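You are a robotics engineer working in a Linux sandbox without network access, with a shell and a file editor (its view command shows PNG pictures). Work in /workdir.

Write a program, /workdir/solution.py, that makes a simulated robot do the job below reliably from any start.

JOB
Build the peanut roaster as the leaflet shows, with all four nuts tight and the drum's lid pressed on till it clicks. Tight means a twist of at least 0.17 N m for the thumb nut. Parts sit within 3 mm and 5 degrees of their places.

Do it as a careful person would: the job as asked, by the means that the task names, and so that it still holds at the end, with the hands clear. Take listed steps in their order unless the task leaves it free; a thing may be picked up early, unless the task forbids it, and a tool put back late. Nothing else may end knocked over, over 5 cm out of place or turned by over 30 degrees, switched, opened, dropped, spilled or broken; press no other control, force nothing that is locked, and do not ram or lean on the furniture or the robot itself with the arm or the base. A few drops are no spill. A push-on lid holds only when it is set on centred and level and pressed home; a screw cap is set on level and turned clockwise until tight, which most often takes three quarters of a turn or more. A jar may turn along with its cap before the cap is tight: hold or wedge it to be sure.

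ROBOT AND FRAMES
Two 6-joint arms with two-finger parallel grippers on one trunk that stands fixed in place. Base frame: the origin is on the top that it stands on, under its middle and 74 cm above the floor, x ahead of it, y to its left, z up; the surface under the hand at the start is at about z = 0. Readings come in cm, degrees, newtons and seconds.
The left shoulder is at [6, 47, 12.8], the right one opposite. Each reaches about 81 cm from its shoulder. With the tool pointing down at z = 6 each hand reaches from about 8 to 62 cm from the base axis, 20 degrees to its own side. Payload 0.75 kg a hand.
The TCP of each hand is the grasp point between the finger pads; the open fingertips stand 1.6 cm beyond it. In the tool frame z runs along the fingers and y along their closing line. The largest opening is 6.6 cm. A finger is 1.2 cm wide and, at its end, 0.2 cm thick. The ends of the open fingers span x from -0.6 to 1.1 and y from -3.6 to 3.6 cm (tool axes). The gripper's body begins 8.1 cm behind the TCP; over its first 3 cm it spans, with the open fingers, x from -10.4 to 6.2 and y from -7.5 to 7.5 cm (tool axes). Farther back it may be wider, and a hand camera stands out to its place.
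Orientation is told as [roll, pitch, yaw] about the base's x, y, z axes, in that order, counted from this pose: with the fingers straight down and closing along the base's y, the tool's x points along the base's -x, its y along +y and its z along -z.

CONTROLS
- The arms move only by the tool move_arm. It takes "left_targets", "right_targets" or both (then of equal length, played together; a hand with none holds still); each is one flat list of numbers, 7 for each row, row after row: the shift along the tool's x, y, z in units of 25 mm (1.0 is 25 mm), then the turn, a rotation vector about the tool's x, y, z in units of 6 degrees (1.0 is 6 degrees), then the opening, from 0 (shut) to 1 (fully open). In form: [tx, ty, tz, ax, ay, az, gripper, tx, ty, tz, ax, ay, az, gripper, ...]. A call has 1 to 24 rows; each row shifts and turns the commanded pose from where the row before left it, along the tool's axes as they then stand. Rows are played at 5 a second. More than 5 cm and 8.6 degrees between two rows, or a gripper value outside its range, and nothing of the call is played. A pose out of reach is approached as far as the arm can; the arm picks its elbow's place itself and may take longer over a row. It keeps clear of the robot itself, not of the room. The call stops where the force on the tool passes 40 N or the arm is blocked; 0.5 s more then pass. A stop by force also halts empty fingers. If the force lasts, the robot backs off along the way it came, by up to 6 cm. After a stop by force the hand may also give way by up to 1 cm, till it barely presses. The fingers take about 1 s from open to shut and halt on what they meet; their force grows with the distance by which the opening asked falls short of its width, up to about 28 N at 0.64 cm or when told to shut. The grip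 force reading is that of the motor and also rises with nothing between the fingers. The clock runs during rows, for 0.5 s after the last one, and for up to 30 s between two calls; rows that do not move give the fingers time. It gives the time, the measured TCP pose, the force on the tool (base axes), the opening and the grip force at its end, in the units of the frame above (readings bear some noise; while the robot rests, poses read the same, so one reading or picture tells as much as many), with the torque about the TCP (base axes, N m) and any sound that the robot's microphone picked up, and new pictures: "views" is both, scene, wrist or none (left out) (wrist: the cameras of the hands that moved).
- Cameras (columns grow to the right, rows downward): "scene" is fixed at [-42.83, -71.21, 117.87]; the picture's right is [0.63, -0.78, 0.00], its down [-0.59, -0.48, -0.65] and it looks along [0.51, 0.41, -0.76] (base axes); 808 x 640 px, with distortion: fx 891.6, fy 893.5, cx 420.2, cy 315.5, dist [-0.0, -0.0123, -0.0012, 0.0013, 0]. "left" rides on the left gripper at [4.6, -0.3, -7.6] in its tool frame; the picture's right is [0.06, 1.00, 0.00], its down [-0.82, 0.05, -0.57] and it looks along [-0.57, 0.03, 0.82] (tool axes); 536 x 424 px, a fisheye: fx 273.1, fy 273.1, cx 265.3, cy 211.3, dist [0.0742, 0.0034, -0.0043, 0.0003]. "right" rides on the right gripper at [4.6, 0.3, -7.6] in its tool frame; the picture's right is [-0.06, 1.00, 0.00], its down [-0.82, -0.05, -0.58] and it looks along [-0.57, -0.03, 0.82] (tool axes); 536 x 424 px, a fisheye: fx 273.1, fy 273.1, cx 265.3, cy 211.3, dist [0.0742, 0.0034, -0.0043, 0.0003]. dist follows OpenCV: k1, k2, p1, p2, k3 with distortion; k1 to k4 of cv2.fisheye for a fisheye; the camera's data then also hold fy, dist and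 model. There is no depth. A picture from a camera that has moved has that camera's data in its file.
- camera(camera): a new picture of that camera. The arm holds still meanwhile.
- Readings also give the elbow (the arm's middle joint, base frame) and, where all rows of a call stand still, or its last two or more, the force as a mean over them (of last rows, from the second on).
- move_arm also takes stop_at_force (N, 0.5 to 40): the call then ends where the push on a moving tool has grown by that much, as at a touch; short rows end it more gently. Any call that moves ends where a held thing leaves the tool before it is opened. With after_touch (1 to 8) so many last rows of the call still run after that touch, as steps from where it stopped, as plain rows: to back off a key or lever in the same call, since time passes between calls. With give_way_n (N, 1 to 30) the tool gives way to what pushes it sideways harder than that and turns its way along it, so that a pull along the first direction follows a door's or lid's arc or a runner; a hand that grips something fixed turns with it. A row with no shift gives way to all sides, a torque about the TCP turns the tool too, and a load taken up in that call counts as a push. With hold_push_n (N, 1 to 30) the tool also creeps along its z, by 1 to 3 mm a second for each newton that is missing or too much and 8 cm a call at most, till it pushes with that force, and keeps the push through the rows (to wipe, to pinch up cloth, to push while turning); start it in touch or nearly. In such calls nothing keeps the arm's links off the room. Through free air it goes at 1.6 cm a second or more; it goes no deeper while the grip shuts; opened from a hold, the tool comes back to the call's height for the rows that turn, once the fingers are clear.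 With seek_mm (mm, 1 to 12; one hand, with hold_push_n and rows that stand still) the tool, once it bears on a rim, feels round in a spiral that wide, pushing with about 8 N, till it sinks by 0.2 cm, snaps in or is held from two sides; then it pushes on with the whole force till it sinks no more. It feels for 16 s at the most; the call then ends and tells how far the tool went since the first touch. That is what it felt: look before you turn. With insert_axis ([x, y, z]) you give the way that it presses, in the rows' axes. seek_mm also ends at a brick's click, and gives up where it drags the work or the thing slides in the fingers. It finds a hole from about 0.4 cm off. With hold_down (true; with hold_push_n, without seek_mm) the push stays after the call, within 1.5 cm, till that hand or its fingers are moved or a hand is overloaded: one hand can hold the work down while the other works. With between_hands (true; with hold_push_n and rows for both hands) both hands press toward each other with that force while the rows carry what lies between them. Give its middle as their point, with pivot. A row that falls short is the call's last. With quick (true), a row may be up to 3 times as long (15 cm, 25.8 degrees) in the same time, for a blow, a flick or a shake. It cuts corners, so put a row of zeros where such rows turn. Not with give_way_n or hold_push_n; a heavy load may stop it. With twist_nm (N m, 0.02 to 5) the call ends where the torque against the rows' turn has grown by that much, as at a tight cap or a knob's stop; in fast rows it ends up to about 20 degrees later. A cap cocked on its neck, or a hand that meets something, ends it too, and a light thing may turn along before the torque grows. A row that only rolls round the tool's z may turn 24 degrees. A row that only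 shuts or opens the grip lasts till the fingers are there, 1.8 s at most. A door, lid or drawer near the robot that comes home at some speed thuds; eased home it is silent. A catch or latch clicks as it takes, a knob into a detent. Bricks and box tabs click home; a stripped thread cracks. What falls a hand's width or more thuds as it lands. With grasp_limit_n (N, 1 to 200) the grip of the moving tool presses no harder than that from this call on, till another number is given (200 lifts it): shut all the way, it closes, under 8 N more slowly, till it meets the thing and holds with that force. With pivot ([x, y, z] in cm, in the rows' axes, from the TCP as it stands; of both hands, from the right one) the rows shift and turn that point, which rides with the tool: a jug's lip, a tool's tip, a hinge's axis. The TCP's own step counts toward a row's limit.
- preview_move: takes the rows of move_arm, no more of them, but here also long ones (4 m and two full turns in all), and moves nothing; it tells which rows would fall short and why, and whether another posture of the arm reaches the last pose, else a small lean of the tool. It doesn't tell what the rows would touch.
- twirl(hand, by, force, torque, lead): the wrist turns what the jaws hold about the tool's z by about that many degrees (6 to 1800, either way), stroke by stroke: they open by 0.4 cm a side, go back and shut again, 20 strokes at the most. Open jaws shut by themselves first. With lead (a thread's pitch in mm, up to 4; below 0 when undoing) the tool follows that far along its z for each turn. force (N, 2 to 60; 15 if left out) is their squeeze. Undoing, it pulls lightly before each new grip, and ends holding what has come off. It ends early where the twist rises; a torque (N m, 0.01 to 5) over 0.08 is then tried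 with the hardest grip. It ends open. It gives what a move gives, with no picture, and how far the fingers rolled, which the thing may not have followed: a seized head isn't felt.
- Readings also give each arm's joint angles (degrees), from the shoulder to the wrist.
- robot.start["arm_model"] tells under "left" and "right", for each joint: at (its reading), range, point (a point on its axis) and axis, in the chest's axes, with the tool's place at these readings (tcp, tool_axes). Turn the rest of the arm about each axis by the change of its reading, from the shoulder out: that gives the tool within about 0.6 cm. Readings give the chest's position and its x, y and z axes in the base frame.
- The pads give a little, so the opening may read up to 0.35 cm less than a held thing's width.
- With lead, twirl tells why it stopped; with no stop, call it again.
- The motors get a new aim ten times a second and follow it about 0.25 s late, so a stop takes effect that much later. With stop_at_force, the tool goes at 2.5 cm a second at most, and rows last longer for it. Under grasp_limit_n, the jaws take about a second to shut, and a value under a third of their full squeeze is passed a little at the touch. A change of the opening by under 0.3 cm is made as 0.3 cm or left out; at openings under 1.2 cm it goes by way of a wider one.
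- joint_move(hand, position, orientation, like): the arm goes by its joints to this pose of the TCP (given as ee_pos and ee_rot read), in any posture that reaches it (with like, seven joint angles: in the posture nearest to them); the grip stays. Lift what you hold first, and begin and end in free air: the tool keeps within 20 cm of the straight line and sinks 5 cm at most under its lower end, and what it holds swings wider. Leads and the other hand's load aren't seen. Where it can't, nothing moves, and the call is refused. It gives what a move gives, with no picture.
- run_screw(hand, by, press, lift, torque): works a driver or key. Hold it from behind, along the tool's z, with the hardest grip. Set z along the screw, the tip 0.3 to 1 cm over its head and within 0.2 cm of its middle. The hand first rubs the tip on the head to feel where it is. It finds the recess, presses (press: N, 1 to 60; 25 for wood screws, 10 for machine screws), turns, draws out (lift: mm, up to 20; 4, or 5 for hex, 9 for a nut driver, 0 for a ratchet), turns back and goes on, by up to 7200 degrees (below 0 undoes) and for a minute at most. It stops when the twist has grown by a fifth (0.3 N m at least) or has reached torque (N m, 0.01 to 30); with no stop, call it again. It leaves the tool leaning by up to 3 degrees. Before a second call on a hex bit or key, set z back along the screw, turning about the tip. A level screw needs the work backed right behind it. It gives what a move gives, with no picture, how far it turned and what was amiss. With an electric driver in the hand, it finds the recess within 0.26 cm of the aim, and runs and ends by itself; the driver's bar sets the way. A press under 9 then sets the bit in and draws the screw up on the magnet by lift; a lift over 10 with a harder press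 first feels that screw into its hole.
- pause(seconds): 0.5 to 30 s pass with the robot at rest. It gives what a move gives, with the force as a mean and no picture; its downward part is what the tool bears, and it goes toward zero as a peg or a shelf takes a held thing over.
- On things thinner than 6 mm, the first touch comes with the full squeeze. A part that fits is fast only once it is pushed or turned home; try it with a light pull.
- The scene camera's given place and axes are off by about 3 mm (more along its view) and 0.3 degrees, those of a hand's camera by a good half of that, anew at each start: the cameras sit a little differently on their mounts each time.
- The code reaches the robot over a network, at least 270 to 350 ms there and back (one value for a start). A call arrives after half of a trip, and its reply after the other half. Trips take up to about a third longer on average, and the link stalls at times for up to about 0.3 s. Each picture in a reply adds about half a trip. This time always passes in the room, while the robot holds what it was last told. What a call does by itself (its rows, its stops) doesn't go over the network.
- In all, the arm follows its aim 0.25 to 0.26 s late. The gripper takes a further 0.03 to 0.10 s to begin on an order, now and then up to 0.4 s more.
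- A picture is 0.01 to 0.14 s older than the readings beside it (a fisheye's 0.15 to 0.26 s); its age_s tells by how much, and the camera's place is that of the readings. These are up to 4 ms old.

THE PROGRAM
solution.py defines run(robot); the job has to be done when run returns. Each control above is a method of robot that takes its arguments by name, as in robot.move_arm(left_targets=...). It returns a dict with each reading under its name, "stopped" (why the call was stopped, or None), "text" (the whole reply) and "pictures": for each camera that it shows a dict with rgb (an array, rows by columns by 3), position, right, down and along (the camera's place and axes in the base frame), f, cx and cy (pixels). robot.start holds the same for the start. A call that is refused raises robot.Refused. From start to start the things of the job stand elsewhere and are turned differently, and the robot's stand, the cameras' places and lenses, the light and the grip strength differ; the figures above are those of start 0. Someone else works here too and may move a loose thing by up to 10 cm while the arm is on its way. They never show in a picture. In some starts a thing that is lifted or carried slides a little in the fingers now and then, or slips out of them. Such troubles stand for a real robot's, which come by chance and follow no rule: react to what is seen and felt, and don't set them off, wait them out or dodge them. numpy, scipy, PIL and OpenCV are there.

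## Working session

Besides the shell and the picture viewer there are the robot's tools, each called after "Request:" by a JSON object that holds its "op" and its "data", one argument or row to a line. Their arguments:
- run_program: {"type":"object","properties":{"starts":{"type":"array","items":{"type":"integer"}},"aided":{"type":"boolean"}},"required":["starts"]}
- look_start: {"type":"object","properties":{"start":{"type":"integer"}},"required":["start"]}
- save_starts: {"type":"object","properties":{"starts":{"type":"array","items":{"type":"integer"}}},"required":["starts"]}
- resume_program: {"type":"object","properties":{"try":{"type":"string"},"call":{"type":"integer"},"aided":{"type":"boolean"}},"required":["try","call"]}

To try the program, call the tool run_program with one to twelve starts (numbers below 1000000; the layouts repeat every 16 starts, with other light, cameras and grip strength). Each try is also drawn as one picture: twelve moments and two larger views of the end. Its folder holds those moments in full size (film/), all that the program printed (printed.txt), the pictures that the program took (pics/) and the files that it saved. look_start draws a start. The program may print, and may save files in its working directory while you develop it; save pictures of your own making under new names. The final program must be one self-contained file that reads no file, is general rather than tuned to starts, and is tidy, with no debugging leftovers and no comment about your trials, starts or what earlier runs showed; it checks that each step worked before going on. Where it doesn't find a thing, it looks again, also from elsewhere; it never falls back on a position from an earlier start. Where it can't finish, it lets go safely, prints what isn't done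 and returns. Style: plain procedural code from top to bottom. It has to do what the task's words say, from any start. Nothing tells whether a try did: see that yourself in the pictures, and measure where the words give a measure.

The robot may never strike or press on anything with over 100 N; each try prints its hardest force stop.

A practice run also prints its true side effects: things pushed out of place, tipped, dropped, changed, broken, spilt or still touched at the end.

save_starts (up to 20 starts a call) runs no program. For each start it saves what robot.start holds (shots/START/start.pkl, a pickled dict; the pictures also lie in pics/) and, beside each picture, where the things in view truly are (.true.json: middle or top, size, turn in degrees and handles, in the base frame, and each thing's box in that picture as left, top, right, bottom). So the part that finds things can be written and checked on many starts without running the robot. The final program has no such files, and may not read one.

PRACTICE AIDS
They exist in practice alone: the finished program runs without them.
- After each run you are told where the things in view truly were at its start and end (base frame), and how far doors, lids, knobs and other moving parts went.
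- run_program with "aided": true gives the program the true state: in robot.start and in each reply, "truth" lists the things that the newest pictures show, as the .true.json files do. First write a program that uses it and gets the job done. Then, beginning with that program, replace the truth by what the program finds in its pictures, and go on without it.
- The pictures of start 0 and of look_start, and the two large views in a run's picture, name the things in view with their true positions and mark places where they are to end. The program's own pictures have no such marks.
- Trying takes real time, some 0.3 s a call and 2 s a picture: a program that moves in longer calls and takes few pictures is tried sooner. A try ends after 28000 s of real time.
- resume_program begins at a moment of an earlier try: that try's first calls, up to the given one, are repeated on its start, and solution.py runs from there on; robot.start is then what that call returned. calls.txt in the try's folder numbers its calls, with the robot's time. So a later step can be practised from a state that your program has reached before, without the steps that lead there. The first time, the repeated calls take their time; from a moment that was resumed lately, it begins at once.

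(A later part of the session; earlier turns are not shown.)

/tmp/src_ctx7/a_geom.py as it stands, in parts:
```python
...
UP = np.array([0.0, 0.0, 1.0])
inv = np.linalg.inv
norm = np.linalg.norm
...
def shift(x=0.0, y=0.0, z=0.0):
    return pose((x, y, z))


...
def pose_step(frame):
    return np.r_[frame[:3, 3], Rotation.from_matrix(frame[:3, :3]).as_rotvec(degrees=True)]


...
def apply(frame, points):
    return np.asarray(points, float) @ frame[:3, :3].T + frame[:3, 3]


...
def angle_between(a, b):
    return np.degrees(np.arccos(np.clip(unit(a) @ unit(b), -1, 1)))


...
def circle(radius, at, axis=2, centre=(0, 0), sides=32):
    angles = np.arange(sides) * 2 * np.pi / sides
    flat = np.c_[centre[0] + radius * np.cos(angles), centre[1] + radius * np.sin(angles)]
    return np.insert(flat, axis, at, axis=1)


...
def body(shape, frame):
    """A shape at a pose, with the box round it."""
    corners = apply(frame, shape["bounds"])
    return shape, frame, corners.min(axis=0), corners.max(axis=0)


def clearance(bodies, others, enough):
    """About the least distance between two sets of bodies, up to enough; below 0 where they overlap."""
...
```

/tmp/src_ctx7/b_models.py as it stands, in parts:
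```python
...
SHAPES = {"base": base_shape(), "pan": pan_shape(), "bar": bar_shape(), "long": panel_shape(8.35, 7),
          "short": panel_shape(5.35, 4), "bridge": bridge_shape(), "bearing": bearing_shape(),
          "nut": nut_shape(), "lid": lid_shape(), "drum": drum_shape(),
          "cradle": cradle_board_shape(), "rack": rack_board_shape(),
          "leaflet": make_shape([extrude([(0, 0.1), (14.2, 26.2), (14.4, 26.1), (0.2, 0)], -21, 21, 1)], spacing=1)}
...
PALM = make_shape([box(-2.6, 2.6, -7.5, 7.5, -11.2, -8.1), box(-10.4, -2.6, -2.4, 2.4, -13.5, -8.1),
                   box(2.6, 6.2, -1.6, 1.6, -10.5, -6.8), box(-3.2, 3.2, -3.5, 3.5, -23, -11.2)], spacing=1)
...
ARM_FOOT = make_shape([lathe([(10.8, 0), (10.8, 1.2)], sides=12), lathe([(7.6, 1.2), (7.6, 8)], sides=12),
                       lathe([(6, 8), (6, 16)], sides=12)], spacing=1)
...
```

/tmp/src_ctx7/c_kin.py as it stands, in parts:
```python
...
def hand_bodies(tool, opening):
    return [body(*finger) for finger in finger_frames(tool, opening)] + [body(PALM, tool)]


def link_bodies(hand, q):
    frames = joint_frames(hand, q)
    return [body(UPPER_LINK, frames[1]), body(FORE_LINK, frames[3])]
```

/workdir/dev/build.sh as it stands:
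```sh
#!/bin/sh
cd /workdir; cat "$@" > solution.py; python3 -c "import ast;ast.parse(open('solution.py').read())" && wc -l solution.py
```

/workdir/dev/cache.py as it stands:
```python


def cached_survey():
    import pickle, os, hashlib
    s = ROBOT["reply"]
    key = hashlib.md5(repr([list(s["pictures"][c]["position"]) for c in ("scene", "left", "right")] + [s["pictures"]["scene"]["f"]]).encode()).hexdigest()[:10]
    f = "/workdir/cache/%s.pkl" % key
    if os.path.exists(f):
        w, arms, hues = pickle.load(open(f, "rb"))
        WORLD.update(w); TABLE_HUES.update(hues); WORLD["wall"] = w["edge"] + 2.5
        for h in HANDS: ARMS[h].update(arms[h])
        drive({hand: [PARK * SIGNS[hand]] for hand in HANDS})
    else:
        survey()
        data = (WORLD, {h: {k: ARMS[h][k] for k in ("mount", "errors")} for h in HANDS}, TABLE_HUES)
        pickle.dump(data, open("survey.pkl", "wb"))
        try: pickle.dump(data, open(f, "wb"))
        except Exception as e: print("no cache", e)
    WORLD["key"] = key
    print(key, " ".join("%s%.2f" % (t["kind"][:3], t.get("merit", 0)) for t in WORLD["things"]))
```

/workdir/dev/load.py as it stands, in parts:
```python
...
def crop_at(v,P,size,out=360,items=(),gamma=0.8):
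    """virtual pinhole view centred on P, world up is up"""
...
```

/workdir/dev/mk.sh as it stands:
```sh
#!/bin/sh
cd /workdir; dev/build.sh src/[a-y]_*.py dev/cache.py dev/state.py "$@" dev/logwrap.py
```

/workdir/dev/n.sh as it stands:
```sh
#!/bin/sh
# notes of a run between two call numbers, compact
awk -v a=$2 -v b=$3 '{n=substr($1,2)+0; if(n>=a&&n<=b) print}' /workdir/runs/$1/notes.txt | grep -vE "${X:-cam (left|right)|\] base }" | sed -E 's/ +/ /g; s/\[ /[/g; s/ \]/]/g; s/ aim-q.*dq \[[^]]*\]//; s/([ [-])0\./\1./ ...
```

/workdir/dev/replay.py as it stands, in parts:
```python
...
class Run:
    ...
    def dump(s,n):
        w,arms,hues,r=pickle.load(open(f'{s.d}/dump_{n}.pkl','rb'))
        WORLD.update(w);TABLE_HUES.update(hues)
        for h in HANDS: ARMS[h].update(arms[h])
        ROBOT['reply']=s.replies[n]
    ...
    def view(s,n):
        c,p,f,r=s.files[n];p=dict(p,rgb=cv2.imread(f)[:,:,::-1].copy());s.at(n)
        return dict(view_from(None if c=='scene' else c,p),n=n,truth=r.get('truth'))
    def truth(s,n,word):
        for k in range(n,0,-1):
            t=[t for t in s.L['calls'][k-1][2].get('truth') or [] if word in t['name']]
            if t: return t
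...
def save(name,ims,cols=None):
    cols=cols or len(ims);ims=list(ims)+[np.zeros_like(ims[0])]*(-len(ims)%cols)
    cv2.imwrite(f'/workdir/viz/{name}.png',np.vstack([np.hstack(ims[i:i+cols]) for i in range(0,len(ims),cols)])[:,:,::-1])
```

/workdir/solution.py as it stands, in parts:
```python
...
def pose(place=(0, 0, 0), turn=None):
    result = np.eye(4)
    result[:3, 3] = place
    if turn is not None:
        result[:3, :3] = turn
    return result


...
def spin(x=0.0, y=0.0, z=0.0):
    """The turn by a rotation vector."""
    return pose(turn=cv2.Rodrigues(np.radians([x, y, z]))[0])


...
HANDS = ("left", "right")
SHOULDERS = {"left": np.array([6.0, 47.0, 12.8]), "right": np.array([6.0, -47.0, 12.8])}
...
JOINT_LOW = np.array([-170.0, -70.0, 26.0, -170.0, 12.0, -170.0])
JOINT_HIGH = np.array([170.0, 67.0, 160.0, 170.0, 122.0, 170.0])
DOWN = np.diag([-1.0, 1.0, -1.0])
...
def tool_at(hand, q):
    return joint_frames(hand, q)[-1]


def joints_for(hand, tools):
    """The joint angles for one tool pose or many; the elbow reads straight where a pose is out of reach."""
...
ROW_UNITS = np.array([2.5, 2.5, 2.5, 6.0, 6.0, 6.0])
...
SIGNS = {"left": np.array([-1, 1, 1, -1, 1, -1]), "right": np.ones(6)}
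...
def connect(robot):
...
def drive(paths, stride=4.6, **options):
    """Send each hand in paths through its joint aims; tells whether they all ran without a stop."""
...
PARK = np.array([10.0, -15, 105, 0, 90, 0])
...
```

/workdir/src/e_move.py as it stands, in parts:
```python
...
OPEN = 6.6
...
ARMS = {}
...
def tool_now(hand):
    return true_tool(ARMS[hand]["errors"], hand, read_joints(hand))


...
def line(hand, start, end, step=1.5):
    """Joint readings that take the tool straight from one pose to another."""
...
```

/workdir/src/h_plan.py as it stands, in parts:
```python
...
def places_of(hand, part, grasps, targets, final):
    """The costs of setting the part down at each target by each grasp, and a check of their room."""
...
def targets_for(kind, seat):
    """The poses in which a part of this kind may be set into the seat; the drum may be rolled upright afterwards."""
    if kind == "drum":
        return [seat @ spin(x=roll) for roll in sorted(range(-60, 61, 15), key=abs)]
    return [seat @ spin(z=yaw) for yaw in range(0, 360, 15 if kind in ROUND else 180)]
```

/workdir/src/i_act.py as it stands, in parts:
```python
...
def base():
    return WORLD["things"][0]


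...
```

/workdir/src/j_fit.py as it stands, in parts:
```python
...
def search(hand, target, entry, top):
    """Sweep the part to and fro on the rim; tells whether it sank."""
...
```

```bash
cd /workdir && W=170 dev/n.sh 022_start8 935 1139 | grep -vE "look nut" | cut -c1-150 | head -60
```

```text
[936 1593s] c [.32 -.04] 7.77 lead -.90 Tz .01 w 3.28 .10 [(7.4, 69.0)] [([31.5, 3.0], -90.0)] []
[938 1595s] c [.28 -.04] 7.76 lead -.83 Tz -.03 w 3.28 .00 [(7.4, 69.0)] [([31.5, 3.0], -90.0)] []
[940 1597s] c [.28 -.02] 7.76 lead -.83 Tz -.06 w 3.28 .10 [(7.4, 69.0)] [([31.5, 3.0], -90.0)] []
[948 1614s] c [.25 .03] 7.78 lead -1.25 Tz .00 w 3.29 .00 [(7.4, 159.0)] [([31.5, 3.1], -90.0)] []
[955 1629s] c [.19 -.02] 7.83 lead -1.10 Tz .00 w 3.29 .00 [(7.3, -111.0)] [([31.5, 3.1], -90.0)] []
[962 1644s] c [.13 -.04] 7.81 lead -1.11 Tz .02 w 3.29 .00 [(7.2, -21.0)] [([31.5, 3.1], -90.0)] []
[969 1659s] c [.24 .05] 7.82 lead -1.07 Tz .00 w 3.29 .10 [(7.1, 69.0)] [([31.5, 3.1], -90.0)] []
[971 1661s] c [.22 .09] 7.83 lead -.89 Tz .05 w 3.29 .10 [(7.1, 69.0)] [([31.5, 3.1], -90.0)] []
[973 1663s] c [.28 .06] 7.82 lead -.93 Tz .01 w 3.29 .00 [(7.1, 69.0)] [([31.5, 3.1], -90.0)] []
[975 1665s] c [.29 .02] 7.82 lead -.92 Tz .01 w 3.29 .10 [(7.1, 69.0)] [([31.5, 3.1], -90.0)] []
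[983 1683s] c [.31 -.05] 7.79 lead -1.00 Tz .01 w 3.29 .10 [(7.1, 158.0)] [([31.5, 3.1], -90.0)] []
[985 1684s] c [.35 -.05] 7.80 lead -.49 Tz -.01 w 3.29 .00 [(7.1, 158.0)] [([31.5, 3.1], -90.0)] []
[987 1686s] c [.27 -.02] 7.72 lead -.59 Tz -.05 w 3.29 .00 [(7.1, 158.0)] [([31.5, 3.1], -90.0)] []
[990 1692s] c [.26 .] 7.63 lead -1.03 Tz .02 w 3.29 .20 [(7.0, 68.0)] [([31.5, 3.1], -90.0)] []
[996 1700s] firm 35 [. .04 .02 . .03 .] 2.12 
[998 1702s] c [.21 .02] 7.59 lead -.87 Tz .03 w 3.31 .10 [(7.0, -13.0)] [([31.5, 3.1], -90.0)] []
[1004 1710s] firm 35 [. .04 -.01 .03 .01 .07] 2.26 
[1006 1712s] c [.24 .07] 7.58 lead -1.05 Tz -.03 w 3.26 .10 [(7.0, -88.0)] [([31.5, 3.1], -90.0)] []
[1012 1720s] firm 2 [. -.06 .21 .28 .29 .37] 2.13 
[1014 1722s] c [.28 -.] 7.53 lead -.98 Tz .03 w 3.33 .10 [(7.0, -110.0)] [([31.5, 3.1], -90.0)] []
[1020 1730s] firm 5 [. .24 .27 .16 .03 .43] 2.15 
[1024 1733s] NUT HEIGHT 7.27 .54
[1024 1733s] TROUBLE the nut is not yet tight
[1028 1738s] reach nut [.07 .11 -.17 .16 .2 .04] [.4, -1.1, 1.7]
[1030 1740s] c [.1 -.11] 8.09 lead -.85 Tz .01 w 3.33 .00 [(7.0, -112.0)] [([31.5, 3.1], -90.0)] []
[1032 1742s] c [.15 -.08] 7.71 lead -.88 Tz .01 w 3.33 .10 [(7.0, -112.0)] [([31.5, 3.1], -90.0)] []
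[1039 1759s] c [.11 -.14] 7.40 lead -1.01 Tz .00 w 3.28 .10 [(7.0, -112.0)] [([31.5, 3.1], -90.0)] []
[1041 1761s] c [.13 -.17] 7.40 lead -.94 Tz .00 w 3.28 .10 [(7.0, -112.0)] [([31.5, 3.1], -90.0)] []
[1043 1762s] c [.26 .08] 7.39 lead -.88 Tz -.01 w 3.28 .00 [(7.0, -112.0)] [([31.5, 3.1], -90.0)] []
[1045 1764s] c [.26 .07] 7.39 lead -.88 Tz .00 w 3.28 .10 [(7.0, -112.0)] [([31.5, 3.1], -90.0)] []
[1049 1771s] c [.29 -.04] 7.40 lead -1.22 Tz .01 w 3.28 .10 [(7.0, -112.0)] [([31.5, 3.1], -90.0)] []
[1051 1773s] c [.24 -.03] 7.40 lead -.95 Tz -.05 w 3.28 .00 [(7.0, -112.0)] [([31.5, 3.1], -90.0)] []
[1053 1775s] c [.19 -.09] 7.53 lead -1.06 Tz .00 w 3.28 .00 [(7.0, -112.0)] [([31.5, 3.1], -90.0)] []
[1059 1783s] firm 5 [. .25 .24 .16 .04 .42] 2.15 
[1061 1785s] c [.19 -.01] 7.63 lead -1.18 Tz -.02 w 3.34 .10 [(7.0, -113.0)] [([31.5, 3.1], -90.0)] []
[1068 1794s] firm 12 [. .26 .29 .19 .11 -.03 .42] 2.17 
[1072 1797s] NUT HEIGHT 7.27 .58
[1072 1797s] TROUBLE the nut is not yet tight
[1076 1803s] reach nut [.03 .16 . -.04 .24 .09] [.4, -1.1, 2.7]
[1078 1805s] c [.13 -.17] 7.95 lead -.56 Tz .01 w 3.28 .00 [(7.0, -116.0)] [([31.5, 3.1], -90.0)] []
[1080 1807s] c [.3 -.03] 7.61 lead -.82 Tz -.01 w 3.28 .00 [(7.0, -116.0)] [([31.5, 3.1], -90.0)] []
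[1087 1824s] c [.25 -.2] 7.41 lead -1.29 Tz -.01 w 3.28 .00 [(7.0, -116.0)] [([31.5, 3.1], -90.0)] []
[1089 1826s] c [.18 -.17] 7.38 lead -.82 Tz -.02 w 3.28 .00 [(7.0, -116.0)] [([31.5, 3.1], -90.0)] []
[1091 1828s] c [.2 -.01] 7.40 lead -.83 Tz .01 w 3.28 .10 [(7.0, -116.0)] [([31.5, 3.1], -90.0)] []
[1093 1830s] c [.33 .04] 7.38 lead -.75 Tz .00 w 3.28 .00 [(7.0, -116.0)] [([31.5, 3.1], -90.0)] []
[1097 1837s] STOPPED move_arm stopped in row 7 (left hand): the held thing left the tool; the commanded pose is now the measured one
[1101 1843s] NUT HEIGHT 7.29 .58
[1101 1843s] TROUBLE the left hand was stopped at a nut
[1106 1850s] reach nut [-.07 .07 -.03 -.13 -.78 -.3] [.6, -.6, 1.7]
[1108 1852s] c [.29 -.08] 7.95 lead -.04 Tz .01 w 3.29 .00 [(7.0, -118.0)] [([31.5, 3.1], -90.0)] []
[1110 1854s] c [.33 -.03] 7.80 lead -.02 Tz -.03 w 3.29 .10 [(7.0, -118.0)] [([31.5, 3.1], -90.0)] []
[1117 1870s] c [.11 -.22] 7.38 lead -.27 Tz -.01 w 3.29 .10 [(7.0, -120.0)] [([31.5, 3.1], -90.0)] []
[1119 1872s] c [.17 -.16] 7.42 lead .17 Tz .03 w 3.29 .10 [(7.0, -120.0)] [([31.5, 3.1], -90.0)] []
[1121 1874s] c [.23 .02] 7.40 lead -.04 Tz -.01 w 3.29 .00 [(7.0, -120.0)] [([31.5, 3.1], -90.0)] []
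[1123 1876s] c [.23 .04] 7.40 lead -.03 Tz .01 w 3.29 .10 [(7.0, -120.0)] [([31.5, 3.1], -90.0)] []
[1129 1888s] c [.25 -.1] 7.46 lead -.59 Tz -.02 w 3.30 .10 [(7.0, -120.0)] [([31.5, 3.1], -90.0)] []
[1131 1892s] firm -25 [. .38] 2.21 
[1133 1894s] c [.3 -.06] 7.48 lead .28 Tz .01 w 3.31 .10 [(7.0, -120.0)] [([31.5, 3.1], -90.0)] []
[1135 1897s] firm -25 [. .37] 2.21 
[1139 1900s] NUT HEIGHT 7.19 .55
```

```bash
cd /workdir && for r in 021_start1 022_start6 022_start7 022_start8 022_start9 022_start10 022_start11 022_start13; do echo == $r; grep -E "firm|NUT HEIGHT" runs/$r/notes.txt | sed -E 's/ +/ /g; s/\[ /[/g; s/ \]/]/g;s/([ [-])0\./\1./g' | awk '{a[NR]=$0} /NUT HEIGHT/{x=a[NR-2];y=a[NR-1]; sub(/^\[[0-9]+ [0-9]+s\] firm/,"",x); sub(/^\[[0-9]+ [0-9]+s\] firm/,"",y); print $1,$5,$6,"|",x,"|",y}' | cut -c1-150; done
```

```text
== 021_start1
[157 7.12 .57 |  20 [. .03 .05 .16 .21 .29 .34] 2.13  |  -21 [. .26 .3] 2.13 
[293 6.99 .56 |  39 [. .03 .05 -.02 .02 .21 .3] 2.13  |  -3 [. .14 .05 .33] 2.13 
[466 6.81 .56 |  5 [. .11 .02 .22 .22 .31] 2.13  |  -25 [. .34] 2.20 
[630 6.99 .48 |  16 [. .04 .04 .15 .24 .31] 2.20  |  -25 [. .34] 2.17 
== 022_start6
[523 6.69 .53 |  16 [. .05 .04 .17 .25 .36] 2.14  |  -25 [. .37] 2.18 
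[667 6.93 .63 |  43 [. .09 .06 .07 .09 .22 .25 .3] 2.14  |  1 [. .13 .08 .25 .31] 2.14 
[817 6.98 .56 |  28 [. .02 .03 .08 .21 .22 .35] 2.14  |  -10 [. -.06 .37] 2.18 
[944 7.00 .54 |  8 [. .07 .1 .18 .28 .32] 2.14  |  -25 [. .32] 2.21 
== 022_start7
[518 7.00 .62 |  28 [. .03 -.01 .08 .25 .29 .36] 2.14  |  -10 [. .02 .47] 2.12 
[699 6.89 .50 |  20 [. . .03 .11 .26 .27 .39] 2.12  |  -25 [. .34] 2.12 
[835 6.72 .61 |  12 [. .02 .11 -.05 .35] 2.14  |  -25 [. .43] 2.14 
[992 7.15 .50 |  5 [. .11 .05 .22 .27 .35] 2.12  |  -25 [. .55] 2.16 
== 022_start8
[555 6.93 .65 |  11 [. .03 .11 .13 .19 .31] 2.13  |  -25 [. .46] 2.15 
[714 6.96 .55 |  16 [. . .06 .16 .26 .34] 2.13  |  -25 [. .41] 2.13 
[871 6.90 .62 |  16 [. .01 -.06 .19 .27 .31] 2.12  |  -25 [. .38] 2.15 
[1024 7.27 .54 |  2 [. -.06 .21 .28 .29 .37] 2.13  |  5 [. .24 .27 .16 .03 .43] 2.15 
[1072 7.27 .58 |  5 [. .25 .24 .16 .04 .42] 2.15  |  12 [. .26 .29 .19 .11 -.03 .42] 2.17 
[1101 7.29 .58 |  12 [. .26 .29 .19 .11 -.03 .42] 2.17  | [1072 1797s] NUT HEIGHT 7.27 .58
[1139 7.19 .55 |  -25 [. .38] 2.21  |  -25 [. .37] 2.21 
== 022_start9
[703 7.11 .58 |  35 [. -.02 .01 .01 .09 .3] 2.13  |  -3 [. .12 .02 .41] 2.13 
[850 7.00 .50 |  19 [. -.02 .03 .16 .17 .3] 2.11  |  -25 [. .31] 2.13 
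[1093 6.98 .58 |  28 [. -.04 .02 -.01 .21 .29 .31] 2.13  |  -10 [. -.05 .42] 2.13 
[1287 7.02 .47 |  13 [. .03 .02 .22 .29 .31] 2.27  |  -25 [. .31] 2.30 
== 022_start10
[544 7.05 .59 |  16 [. .05 .07 .17 .23 .36] 2.13  |  -25 [. .4] 2.16 
[716 7.07 .59 |  1 [. .04 .13 .22 .3] 2.13  |  8 [. .24 .12 -.02 .12 .36] 2.16 
[888 6.86 .53 |  2 [. .07 .2 .26 .28 .35] 2.13  |  4 [. .14 .08 .11 .38] 2.16 
[1044 7.01 .51 |  1 [. -.05 .16 .28 .33] 2.13  |  5 [. .23 .17 .08 .22 .34] 2.16 
== 022_start11
[549 7.12 .60 |  31 [. .02 . .03 .18 .29 .39] 2.11  |  -10 [. -.03 .43] 2.15 
[721 7.00 .58 |  46 [. .02 .07 .05 .01 .16 .23 .34] 2.15  |  5 [. .23 .14 .06 .26 .37] 2.15 
[895 6.90 .63 |  -10 [. -.01 .37] 2.15  |  -10 [. .06 .34] 2.15 
[1103 6.94 .54 |  9 [. .08 .09 .27 .31] 2.11  |  -25 [. .46] 2.15 
== 022_start13
[578 7.23 .67 |  31 [. .03 .03 .05 .14 .24 .32] 2.14  |  -10 [. . .38] 2.14 
[608 7.16 .64 |  -10 [. .09 .37] 2.14  |  -10 [. .07 .37] 2.14 
[762 6.96 .61 |  43 [. .07 .04 .05 .04 .24 .28 .34] 2.14  |  1 [. .2 .11 .06 .35] 2.14 
[922 7.04 .61 |  -6 [. .09 .21 .33] 2.14  |  -3 [. .15 . .34] 2.14 
[1067 6.94 .53 |  9 [. .04 .09 .26 .35] 2.14  |  -25 [. .48] 2.16 
```

```bash
cd /workdir && cat > /tmp/d11.py <<'E'
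exec(open('/workdir/dev/replay.py').read())
R=Run('022_start11');R.dump(1183)
h='left';held=ARMS[h]['held'];part=held['part']
print('truth',R.truth(1183,'drum'))
print('roll of part',angle_between(part['pose'][:3,2],UP),'tool lean',angle_between(tool_now(h)[:3,2],-UP), 'frame0',pose_step(held['frame']),'now',pose_step(inv(held['grip'])))
g=dict(held,frame=inv(held['grip']))
for sp in (.4,.8,1.4,2.2): print(sp,clearance(hand_bodies(g['frame'],g['width']+sp),[body(SHAPES['drum'],np.eye(4))],1))
targets=targets_for('drum',base()['pose']@shift(z=11.3))
costs,room=places_of(h,part,[g],targets,True)
for t in range(len(targets)): print(costs[t,0],room(t,0))
vs=[R.view(1182),R.view(1183)]
save('a',[crop_at(v,part['pose'][:3,3]+3*UP,26,500,[(SHAPES['drum'],part['pose'],(0,255,0))]) for v in vs])
E
python /tmp/d11.py
```

```text
truth [{'name': 'roasting drum', 'centre': [31.6, -4.5, 13.3], 'size': [27.4, 8.6, 12.4], 'yaw': -97.0, 'tilt': 34, 'foot_top_z': [4.6, 22.1]}]
roll of part 33.684597160717075 tool lean 17.622577964149805 frame0 [ -0.16   0.61   5.75  70.48  91.86 -49.35] now [  0.03  -0.16   5.94  87.77 113.1  -33.4 ]
0.4 0.029567331544981812
0.8 0.033574149414619114
1.4 0.03958437621907507
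2.2 0.04759801195835056
inf (inf, None, None)
inf (inf, None, None)
inf (inf, None, None)
inf (inf, None, None)
6.9172698010077855 (inf, None, None)
inf (inf, None, None)
5.184232116308913 (inf, None, None)
inf (inf, None, None)
5.866985801858058 (inf, None, None)
```

View /workdir/viz/a.png

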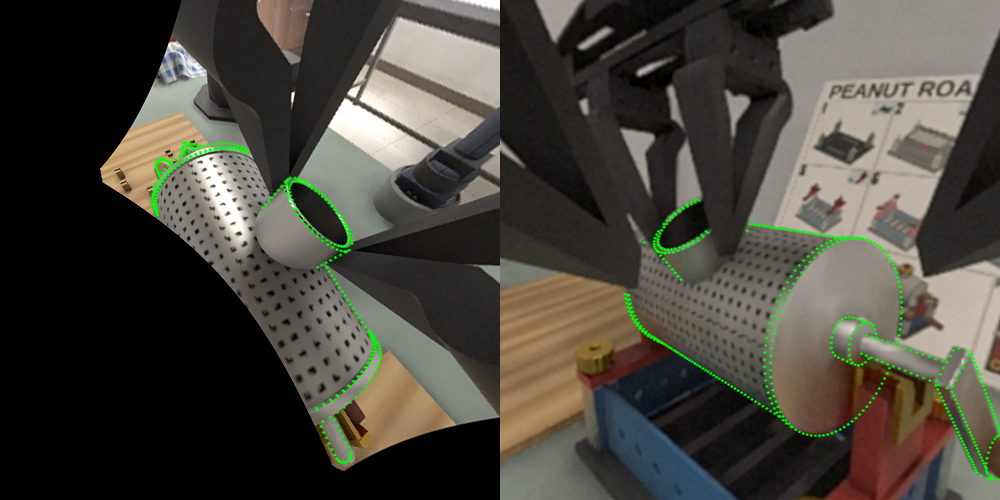

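```bash
cd /workdir && cp -r src /tmp/src_ctx8 && cat > dev/x8.py <<'E'


def run(robot):
    import pickle
    connect(robot)
    drive({hand: [PARK * SIGNS[hand]] for hand in HANDS})
    rng, out = np.random.default_rng(1), []
    for number in range(420):
        hand = HANDS[number % 3 == 0]
        az = rng.uniform(-75, 45) * (1 if hand == "left" else -1)
        outward = spin(z=az)[:3, 0]
        lean = rng.uniform(0, 45) * (rng.random() < 0.75)
        turn = spin(*lean * spin(z=rng.uniform(0, 360))[:3, 0]) @ spin(z=rng.uniform(0, 360)) @ pose(turn=DOWN)
        z = rng.choice([1.5, 1.5, 3, 6, 9, 13, 18])
        tools = [shift(*(SHOULDERS[hand] * [1, 1, 0] + outward * r + z * UP)) @ turn for r in np.arange(29, 6, -1.0)]
        qs = joints_for(hand, np.array(tools))
        if not np.all((qs[0] > JOINT_LOW) & (qs[0] < JOINT_HIGH)):
            continue
        last, rows = tool_at(hand, ARMS[hand]["aim"]), []
        for tool in tools:
            rows += [*(pose_step(inv(last) @ tool) / ROW_UNITS), 1.0]
            last = tool
        try:
            text = robot.preview_move(**{hand + "_targets": [float(x) for x in rows]})["text"]
        except robot.Refused as e:
            text = "REFUSED " + str(e)
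        out.append((hand, tools, text))
    pickle.dump(out, open("body.pkl", "wb"))
    print(out[0][2], out[1][2])
E
dev/mk.sh dev/x8.py; wc -l solution.py
```

```text
2896 solution.py
2896 solution.py
```

Request:
{"op": "run_program", "data": {
  "starts": [0],
  "aided": true
}}

```text
start 0: the program ran to its end; ended at 131 s after 394 calls; force stops 0; side effects: none; picture: runs/023_start0/film.png
truly, at the start (base frame, cm): roaster base middle [31.5, -2.0, 4.1], turned -90.0 degrees; ash pan middle [32.7, 45.4, 1.7], turned 82.0 degrees; grate bar middle [35.3, -18.5, 1.0], turned -14.0 degrees; grate bar middle [26.4, -44.2, 2.0], turned 29.0 degrees; grate bar middle [23.8, -18.3, 1.0], turned -152.0 degrees; grate bar middle [20.4, -35.0, 1.0], turned -90.0 degrees; long side panel middle [42.0, -22.4, 3.6], turned 0.0 degrees; short end panel middle [43.0, -30.0, 3.6], turned 0.0 degrees; red bridge middle [28.5, -55.0, 3.0], turned 62.0 degrees; brass bearing middle [30.6, 13.9, 2.4], turned -4.0 degrees; long side panel middle [42.0, -26.2, 3.6], turned 0.0 degrees; short end panel middle [43.0, -33.8, 3.6], turned 0.0 degrees; red bridge middle [43.2, -40.5, 4.0], turned 106.0 degrees; brass bearing middle [35.2, 17.0, 2.4], turned -90.0 degrees; roasting drum middle [46.5, 26.9, 7.6], turned -90.0 degrees; thumb nut middle [25.9, 16.9, 1.8], turned 33.0 degrees
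truly, at the end (base frame, cm): roaster base middle [31.5, -2.0, 4.1], turned -90.0 degrees; ash pan middle [32.7, 45.4, 1.7], turned 82.0 degrees; grate bar middle [35.3, -18.5, 1.0], turned -14.0 degrees; grate bar middle [26.4, -44.2, 2.0], turned 29.0 degrees; grate bar middle [23.8, -18.3, 1.0], turned -152.0 degrees; grate bar middle [20.4, -35.0, 1.0], turned -90.0 degrees; long side panel middle [42.0, -22.4, 3.6], turned 0.0 degrees; short end panel middle [43.0, -30.0, 3.6], turned 0.0 degrees; red bridge middle [28.5, -55.0, 3.0], turned 62.0 degrees; brass bearing middle [30.6, 13.9, 2.4], turned -4.0 degrees; long side panel middle [42.0, -26.2, 3.6], turned 0.0 degrees; short end panel middle [43.0, -33.8, 3.6], turned 0.0 degrees; red bridge middle [43.2, -40.5, 4.0], turned 106.0 degrees; brass bearing middle [35.2, 17.0, 2.4], turned -90.0 degrees; roasting drum middle [46.5, 26.9, 7.6], turned -90.0 degrees; thumb nut middle [25.9, 16.9, 1.8], turned 33.0 degrees
right hand would fall short: row 21, 22, 23 (row 21: the arm can't take that pose from this posture; short by 1.1 cm and 0.0 degrees; no clear posture reaches the last pose from here; it does with the tool turned by [-26.0, -6.0, -14.0] degrees about the base axes) left hand would fall short: row 13, 14, 15, 16, 17, 18, 19, 20, 21, 22, 23 (row 13: the arm would meet the robot's body; short by 1.0 cm and 0.0 degrees; no clear posture reaches the last pose from here)
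real 150 cpu 3
```

```bash
cd /workdir && cat > /tmp/body2.py <<'E'
import re
exec(open('/workdir/dev/replay.py').read())
from collections import Counter
D=pickle.load(open('/workdir/runs/023_start0/body.pkl','rb'))
c=Counter();B=[];OK=[]
for h,tools,t in D:
    m=re.search(r'\(row (\d+): ([^;]*); short by ([\d.]+) cm and ([\d.]+)',t)
    if not m: c[t[:40]]+=1;continue
    n=int(m.group(1));c[m.group(2)]+=1
    if n<2: c['first']+=1;continue
    s=min(float(m.group(3)),1)
    tool=tools[n-1].copy();tool[:3,3]+=s*(tools[n-2][:3,3]-tools[n-1][:3,3])
    (B if 'body' in m.group(2) else OK).append((h,tool,m.group(2)))
print(c)
pickle.dump((B,OK),open('/tmp/bodyB.pkl','wb'))
cl=[]
for h,tool,_ in B:
    hb=hand_bodies(tool,OPEN);foot=[body(ARM_FOOT,shift(*SHOULDERS[h][:2]))]
    q=joints_for(h,tool)
    cl.append([tool[2,3],clearance(hb[:2],foot,12),clearance(hb[2:],foot,12),clearance(hb,link_bodies(h,q)[:1],15),q[2],q[4]])
cl=np.array(cl)
for z in np.unique(cl[:,0]):
    k=cl[cl[:,0]==z];m=np.minimum(k[:,1],k[:,2]);print(z,len(k),np.percentile(m,[0,10,50,90,100]),'upper',np.percentile(k[:,3],[0,10,50]))
for w in set(o[2] for o in OK):
    qs=np.array([joints_for(h,t)*SIGNS[h] for h,t,ww in OK if ww==w]);print(w,len(qs));print(np.percentile(qs,[0,10,50,90,100],axis=0))
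E
python /tmp/body2.py
```

```text
Counter({"the arm would meet the robot's body": 305, 'every row is in reach': 48, 'joint 6 at its end (1 is at the shoulder)': 37, 'first': 33, "the arm can't take that pose from this posture": 2, 'joint 5 at its end (1 is at the shoulder)': 1})
1.5 102 [-0.67  0.42  1.85  2.65  3.37] upper [ 7.82  9.88 11.7 ]
3.0 40 [-1.92  0.12  2.12  2.79  2.99] upper [ 8.12  9.23 12.42]
6.0 66 [-2.06  0.34  2.23  3.    3.48] upper [ 7.46  8.84 10.89]
9.0 54 [-2.7  -0.22  1.16  2.81  3.3 ] upper [ 6.82  7.56 10.32]
13.0 37 [-2.21 -1.88 -1.24 -0.22  0.92] upper [4.9  6.14 7.49]
18.0 6 [-0.16 -0.01  0.69  0.85  0.88] upper [5.45 5.47 5.76]
the arm can't take that pose from this posture 2
[[ -62.72  -74.98  146.39  -32.49   94.58 -171.99]
 [ -53.56  -72.15  146.65  -26.12   96.13 -161.03]
 [ -16.92  -60.83  147.7    -0.65  102.33 -117.21]
 [  19.73  -49.52  148.75   24.83  108.53  -73.39]
 [  28.89  -46.69  149.01   31.2   110.08  -62.44]]
joint 5 at its end (1 is at the shoulder) 1
[[102.46 -70.63 151.6  -34.48 125.32  69.56]
 [102.46 -70.63 151.6  -34.48 125.32  69.56]
 [102.46 -70.63 151.6  -34.48 125.32  69.56]
 [102.46 -70.63 151.6  -34.48 125.32  69.56]
 [102.46 -70.63 151.6  -34.48 125.32  69.56]]
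joint 6 at its end (1 is at the shoulder) 4
[[  14.27  -74.42  137.55  -15.1    77.7  -175.1 ]
 [  18.62  -69.34  137.63  -15.     80.73  -70.7 ]
 [  52.64  -51.45  141.9   -12.9    88.03  174.13]
 [  82.45  -19.83  152.     17.89   98.05  175.81]
 [  85.     -8.86  154.58   30.3   102.23  176.01]]
```

```bash
cd /workdir && cat > /tmp/body3.py <<'E'
exec(open('/workdir/dev/replay.py').read())
from scipy.optimize import minimize
B,OK=pickle.load(open('/tmp/bodyB.pkl','rb'))
T=np.array([shift(*-SHOULDERS[h]*[1,1,0])@t for h,t,_ in B])
def room(pts,top,R,T=T):
    P=np.einsum('nij,pj->npi',T[:,:3,:3],pts)+T[:,None,:3,3]
    return (np.hypot(np.hypot(P[...,0],P[...,1]),np.maximum(P[...,2]-top,0))-R)
pts=PALM['corners'];
for top in (8,10,12,14,16,18,20):
    r=room(pts,top,0);m=r.min(1);print(top,np.percentile(m,[0,5,25,50,75,95,100]),m.std().round(2))
print()
def boxcorners(x0,x1,y,z0,z1): return np.array([[x,yy,z] for x in (x0,x1) for yy in (-y,y) for z in (z0,z1)])
def model(p):
    pts=np.array([[p[2],p[3],p[4]],[p[2],-p[3],p[4]],[p[5],0,p[6]],[p[7],0,p[8]],[0,p[9],p[10]],[0,-p[9],p[10]]])
    return room(pts,p[0],p[1]).min(1)
p0=[14,9,0,7.5,-9,-10,-10,6,-8,5,-3]
f=minimize(lambda p:np.mean(np.log1p((model(p)/.5)**2)),p0,method='Powell');print(f.x,np.percentile(model(f.x),[0,5,25,50,75,95,100]))
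E
python /tmp/body3.py
```

```text
8 [ 5.19  7.02  9.52 10.61 11.84 14.12 16.27] 2.06
10 [ 4.28  6.18  8.94 10.05 10.89 12.72 15.47] 1.97
12 [ 3.5   5.18  8.1   9.61 10.48 11.91 14.89] 2.07
14 [ 1.96  4.04  7.33  9.28 10.32 11.55 14.76] 2.3
16 [ 0.8   3.54  6.5   9.07 10.3  11.33 14.76] 2.57
18 [ 0.38  2.69  6.18  9.   10.28 11.32 14.76] 2.84
20 [ 0.38  1.95  6.12  8.98 10.26 11.32 14.76] 3.03

[  3.44  14.67   1.53   4.58  -8.46  -6.65 -12.92   0.41  -2.75   3.25  -3.68] [-2.06 -1.07 -0.37  0.03  0.57  1.55  3.62]
```

```bash
cd /workdir && cat > /tmp/body4.py <<'E'
exec(open('/workdir/dev/replay.py').read())
from scipy.optimize import least_squares
B,OK=pickle.load(open('/tmp/bodyB.pkl','rb'))
T=np.array([shift(*-SHOULDERS[h]*[1,1,0])@t for h,t,_ in B])
def rooms(p,k,T=T):
    S=p[5:].reshape(k,4);pts=np.vstack([S[:,:3],S[:,:3]*[1,-1,1]]);rad=np.r_[S[:,3],S[:,3]]
    P=np.einsum('nij,pj->npi',T[:,:3,:3],pts)+T[:,None,:3,3]
    r=np.hypot(P[...,0]-p[3],P[...,1]*(1+.1*p[4]))
    return np.hypot(np.maximum(r-p[1],0),np.maximum(P[...,2]-p[0],0))-p[2]-rad
rng=np.random.default_rng(0)
for k in (2,3,4):
    best=None
    for t in range(25):
        S=np.array([[0,5,-9,1],[-7,0,-11,1],[0,2,-2,0],[4,0,-8,0]])[:k]+rng.normal(size=(k,4))*1.5
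        p0=np.r_[rng.uniform(3,16),rng.uniform(0,6),8,0,0,S.ravel()]
        f=least_squares(lambda p:np.r_[rooms(p,k).min(1),.02*(p-p0)],p0,loss='soft_l1',f_scale=.3,max_nfev=60)
        if best is None or f.cost<best.cost: best=f
    print(k,best.cost,best.x[:5],'\n',best.x[5:].reshape(k,4),np.percentile(rooms(best.x,k).min(1),[0,2,10,50,90,98,100]),np.bincount(rooms(best.x,k).argmin(1)%k))
E
python /tmp/body4.py
```

```text
2 33.75111707946432 [ 5.86 -0.23  9.03  3.8  -2.26] 
 [[ 0.    3.22 -2.14  1.  ]
 [ 0.01 -2.97 -9.48  3.27]] [-1.82 -1.28 -0.71  0.01  0.78  3.25  4.8 ] [187 118]
3 30.70316463184338 [ 6.87  1.94  8.81  3.89 -2.38] 
 [[ -0.02   3.51  -4.98  -0.52]
 [ -0.45  -2.15 -11.55   2.  ]
 [  0.33   3.21  -0.47  -2.06]] [-1.88 -1.31 -0.64 -0.01  0.7   2.77  4.74] [133  54 118]
4 27.768108171631713 [ 7.54  3.63  5.37  3.66 -2.27] 
 [[ -0.37   3.24 -10.02   2.72]
 [ 13.5   -4.24  -0.32  -5.35]
 [  0.33  -3.19   0.56  -0.55]
 [ -0.18  -3.78  -4.32   1.01]] [-2.07 -1.19 -0.58 -0.01  0.55  3.36  4.75] [ 76  26 104  99]
```

```bash
cd /workdir && cat > /tmp/body5.py <<'E'
exec(open('/workdir/dev/replay.py').read())
B,OK=pickle.load(open('/tmp/bodyB.pkl','rb'))
im=np.full((800,1200,3),255,np.uint8)
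for k,(lo,hi) in enumerate([(0,4),(5,10),(11,20)]):
  o=np.array([100+400*k,400])
  for r in (5,10,15,20): cv2.circle(im,tuple(o),r*15,(200,200,200),1)
  for h,t,_ in B:
    if lo<t[2,3]<hi:
        s=np.array([1,-1 if h=='left' else 1]);f=lambda p:tuple((o+15*s*(p[:2]-SHOULDERS[h][:2])).astype(int))
        up=t[2,2]<-.985
        a,b=apply(t,[[0,3.5,1],[0,-3.5,1]]);
        if up:
            cv2.line(im,f(a),f(b),(255,0,0) if h=='left' else (0,0,255),1)
            a,b=apply(t,[[0,7.5,-9],[0,-7.5,-9]]);cv2.circle(im,f(a),2,(0,160,0),-1);cv2.circle(im,f(b),2,(0,160,0),-1);cv2.circle(im,f(apply(t,[-10.4,0,-10])),2,(0,0,0),-1)
save('a',[im])
E
python /tmp/body5.py
```

```text
(no output)
```

View /workdir/viz/a.png

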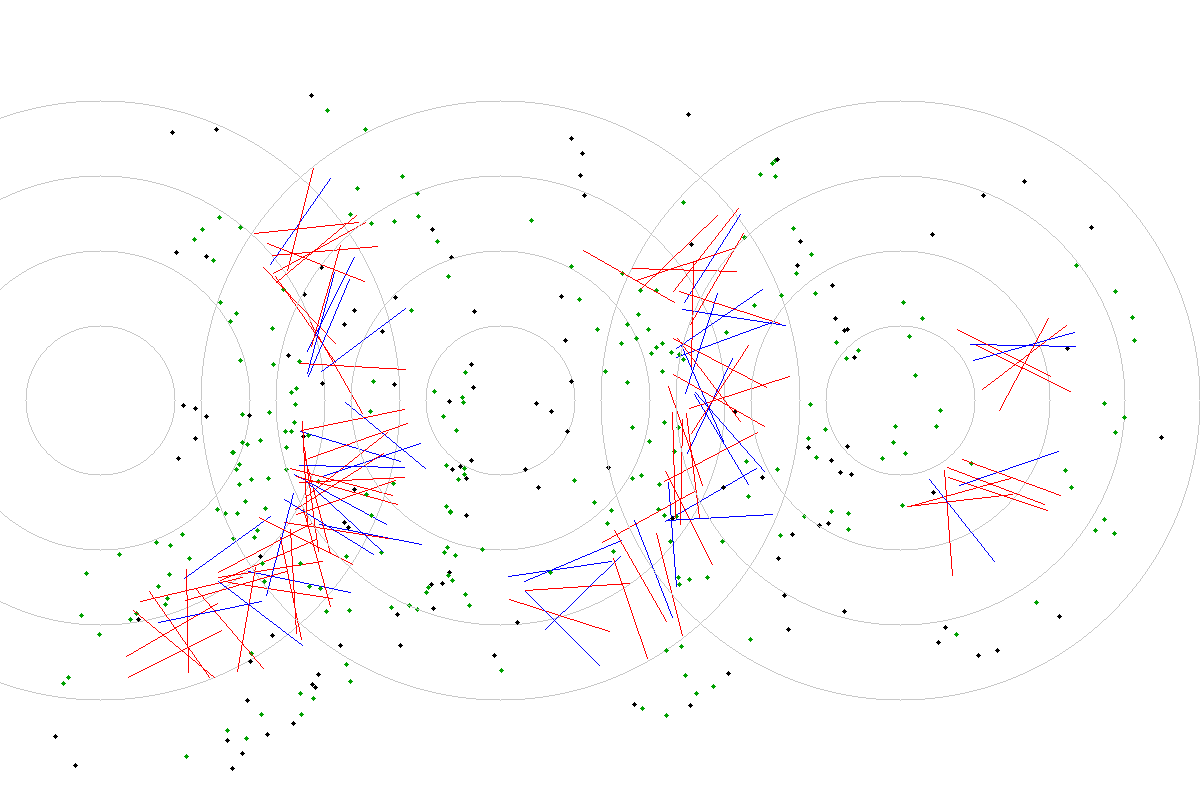

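```bash
cd /workdir && cat > /tmp/body6.py <<'E'
exec(open('/workdir/dev/replay.py').read())
from scipy.optimize import least_squares
B,OK=pickle.load(open('/tmp/bodyB.pkl','rb'))
T=np.array([shift(*-SHOULDERS[h]*[1,1,0])@t for h,t,_ in B])
def rooms(p,k,T=T):
    S=p[5:].reshape(k,4);pts=np.vstack([S[:,:3],S[:,:3]*[1,-1,1]]);rad=np.r_[S[:,3],S[:,3]]
    P=np.einsum('nij,pj->npi',T[:,:3,:3],pts)+T[:,None,:3,3]
    d=np.stack([np.abs(P[...,0])-p[0],np.abs(P[...,1])-p[1],P[...,2]-p[2]],-1)
    return norm(np.maximum(d,0),axis=-1)+np.minimum(d.max(-1),0)-rad
rng=np.random.default_rng(0)
for k in (1,2,3,4):
    best=None
    for t in range(25):
        S=np.array([[0,2,-1,3],[0,5,-9,3],[-7,0,-11,3],[4,0,-8,3]])[:k]+rng.normal(size=(k,4))*1.5
        p0=np.r_[rng.uniform(3,10),rng.uniform(3,10),rng.uniform(3,10),0,0,S.ravel()]
        f=least_squares(lambda p:np.r_[rooms(p,k).min(1),.02*(p-p0)],p0,loss='soft_l1',f_scale=.3,max_nfev=60)
        if best is None or f.cost<best.cost: best=f
    r=rooms(best.x,k).min(1)
    print(k,best.cost,best.x[:3],'\n',best.x[5:].reshape(k,4),np.percentile(r,[0,2,10,50,90,98,100]),np.bincount(rooms(best.x,k).argmin(1)%k), 'low',np.percentile(r[T[:,2,3]<10],[0,2,10,50,90,98,100]))
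import json
for s in range(16):
    for f in glob.glob(f'/workdir/shots/{s}/pics/*scene*.true.json')+glob.glob(f'/workdir/shots/{s}/*scene*.true.json'):
        J=json.load(open(f));J=J if isinstance(J,list) else J.get('things',J)
        print(s,[(t['name'],t.get('centre') or t.get('middle')) for t in J if min(norm((np.array(t.get('centre') or t.get('middle'))-SHOULDERS[h])[:2]) for h in HANDS)<19])
E
python /tmp/body6.py
```

```text
1 49.679382353386146 [1.57 1.21 5.57] 
 [[ 0.03  2.85 -5.33 13.43]] [-2.1  -1.56 -0.91  0.01  1.49  2.76  5.4 ] [305] low [-2.1  -1.4  -0.87 -0.04  1.38  2.45  5.4 ]
2 32.52669001292776 [3.24 2.43 5.37] 
 [[ 0.09 -3.39 -1.92  9.94]
 [-0.04  2.87 -9.58 12.73]] [-1.67 -1.39 -0.67 -0.03  0.75  3.33  5.1 ] [184 121] low [-1.67 -1.34 -0.62 -0.03  0.64  1.44  3.45]
3 29.67096227701573 [3.3  2.54 5.54] 
 [[  0.05   3.32  -2.1    9.93]
 [  0.16   3.14  -9.27  12.23]
 [-11.87  -4.15 -10.65   5.62]] [-1.79 -1.44 -0.67 -0.01  0.66  2.36  5.11] [187 108  10] low [-1.79 -1.34 -0.62 -0.01  0.61  1.04  1.9 ]
4 28.133411542134617 [3.22 2.49 5.52] 
 [[  0.06   3.28  -2.22  10.08]
 [  0.02   3.9   -8.64  11.54]
 [-11.79   4.14 -10.64   5.76]
 [ 10.26   1.37  -7.69   4.09]] [-1.81 -1.38 -0.65 -0.02  0.67  2.3   5.08] [193  88  11  13] low [-1.81 -1.16 -0.62 -0.02  0.63  0.99  1.62]
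0 [('grate bar', [20.4, -35.0, 1.0])]
1 [('thumb nut', [19.4, 45.2, 0.8])]
2 []
3 []
4 [('brass bearing', [18.9, 37.4, 1.4])]
5 [('brass bearing', [23.8, 52.3, 1.4])]
6 [('thumb nut', [16.5, 31.5, 0.8])]
7 [('brass bearing', [18.8, 37.9, 1.4])]
8 []
9 [('grate bar', [23.0, -41.2, 2.0]), ('thumb nut', [19.5, 46.0, 1.0])]
10 []
11 [('grate bar', [22.6, -40.8, 2.0]), ('thumb nut', [19.5, 37.0, 1.1])]
12 [('thumb nut', [22.5, 53.7, 0.8])]
13 [('brass bearing', [21.7, 37.9, 2.4]), ('thumb nut', [15.4, 31.7, 0.8])]
14 [('thumb nut', [20.7, 47.9, 0.8])]
15 [('brass bearing', [22.0, 53.1, 1.4])]
```

```bash
cd /workdir && cat dev/ins.py; R=$(ls runs | grep -E "^02[012]"); for k in pan bar short bridge nut bearing drum lid long; do echo -n "$k: "; for r in $R; do grep -hE "RESULT $k|the $k did not go in" runs/$r/notes.txt; done | awk '/RESULT/{a++} /did not/{b++} END{print a+0, "ok", b+0, "failed"}'; done; python dev/ins.py short,bar,bridge 022_start6 022_start9 | cut -c1-150 | head -30
```

```text
import re,sys
# per insertion: kind, heights of touch-down slides, number of sweeps, ends, outcome
kinds=sys.argv[1].split(',')
for r in sys.argv[2:]:
    kind=None;cur=None
    for l in open(f'/workdir/runs/{r}/notes.txt'):
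        n=int(l[1:].split()[0]);t=l.split('] ',1)[1].strip()
        if t.startswith('PICK'): kind=t.split()[1];hand=t.split()[2][0]
        if t.startswith('near'): cur=dict(n=n,td=[],sw=0,ends=[],F=0,home=[])
        if cur is None: continue
        if t.startswith('slide'):
            v=[float(x) for x in re.findall(r'-> \[([^\]]*)\]',t)[0].split()];F=float(re.findall(r'F \[([^\]]*)\]',t)[0].split(',')[2]);cur['F']=max(cur['F'],F)
            if t.startswith('slide None') and not cur['sw'] and not cur['ends']: cur['td'].append(v[2])
            else: cur['sw']+=1
        if t.startswith('ENDS'): cur['ends'].append('%d:'%cur['sw']+re.sub(r' +',' ',t[5:]))
        if t.startswith('home'): cur['home'].append(float(re.findall(r'\[([^\]]*)\]',t)[0].split()[2]))
        if t.startswith(('RESULT','TROUBLE','LID')):
            if kind in kinds: print(r[-3:].strip('art'),cur['n'],kind,' '.join('%.2f'%x for x in cur['td']),'sw',cur['sw'],'F%.0f'%cur['F'],' '.join(cur['ends']),'h',len(cur['home']),cur['home'][-1:],'OK' if t[0]!='T' else t[8:40])
            cur=None
pan: 12 ok 0 failed
bar: 48 ok 2 failed
short: 22 ok 10 failed
bridge: 22 ok 0 failed
nut: 46 ok 5 failed
bearing: 15 ok 0 failed
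drum: 5 ok 0 failed
lid: 0 ok 0 failed
long: 23 ok 30 failed
6 75 bar -0.03 sw 0 F0 0:[0.02 0.13] h 1 [0.01] OK
6 101 bar 0.35 sw 3 F8 0:[0.44 0.4 ] 3:[0.23 0.09] h 1 [0.18] OK
6 131 bar 0.75 0.74 0.19 sw 0 F10 0:[0.28 0.11] h 1 [0.19] OK
6 160 bar 0.13 sw 0 F0 0:[0.13 0.4 ] h 1 [0.08] OK
6 278 short 5.24 sw 2 F9 2:[4.85 4.8 ] h 4 [0.03] OK
6 306 short 5.26 sw 2 F6 2:[4.6 4.64] h 3 [0.01] OK
6 334 bridge 2.03 sw 2 F2 2:[1.71 1.73] h 2 [0.13] OK
6 361 bridge 1.59 sw 0 F0 0:[1.55 1.62] h 1 [0.08] OK
9 93 bar 0.48 sw 2 F5 2:[0.21 0.17] h 1 [0.09] OK
9 120 bar 0.44 sw 1 F7 1:[0.25 0.3 ] h 1 [0.12] OK
9 149 bar 0.10 sw 0 F0 0:[0.25 0.13] h 1 [0.13] OK
9 184 bar 0.29 sw 3 F12 0:[0.47 0.28] 3:[-0.96 -0.34] h 1 [-0.35] OK
9 370 short 5.21 sw 1 F6 1:[5.29 3.86] h 0 [] the short did not go in
9 406 short 5.20 sw 2 F7 2:[4.61 4.78] h 3 [0.03] OK
9 435 short 5.14 sw 2 F6 2:[4.81 4.83] h 4 [-0.01] OK
9 463 bridge 1.50 sw 0 F1 0:[1.41 1.35] h 1 [-0.03] OK
9 515 bridge 1.14 sw 0 F2 0:[0.67 0.54] h 1 [0.05] OK
```

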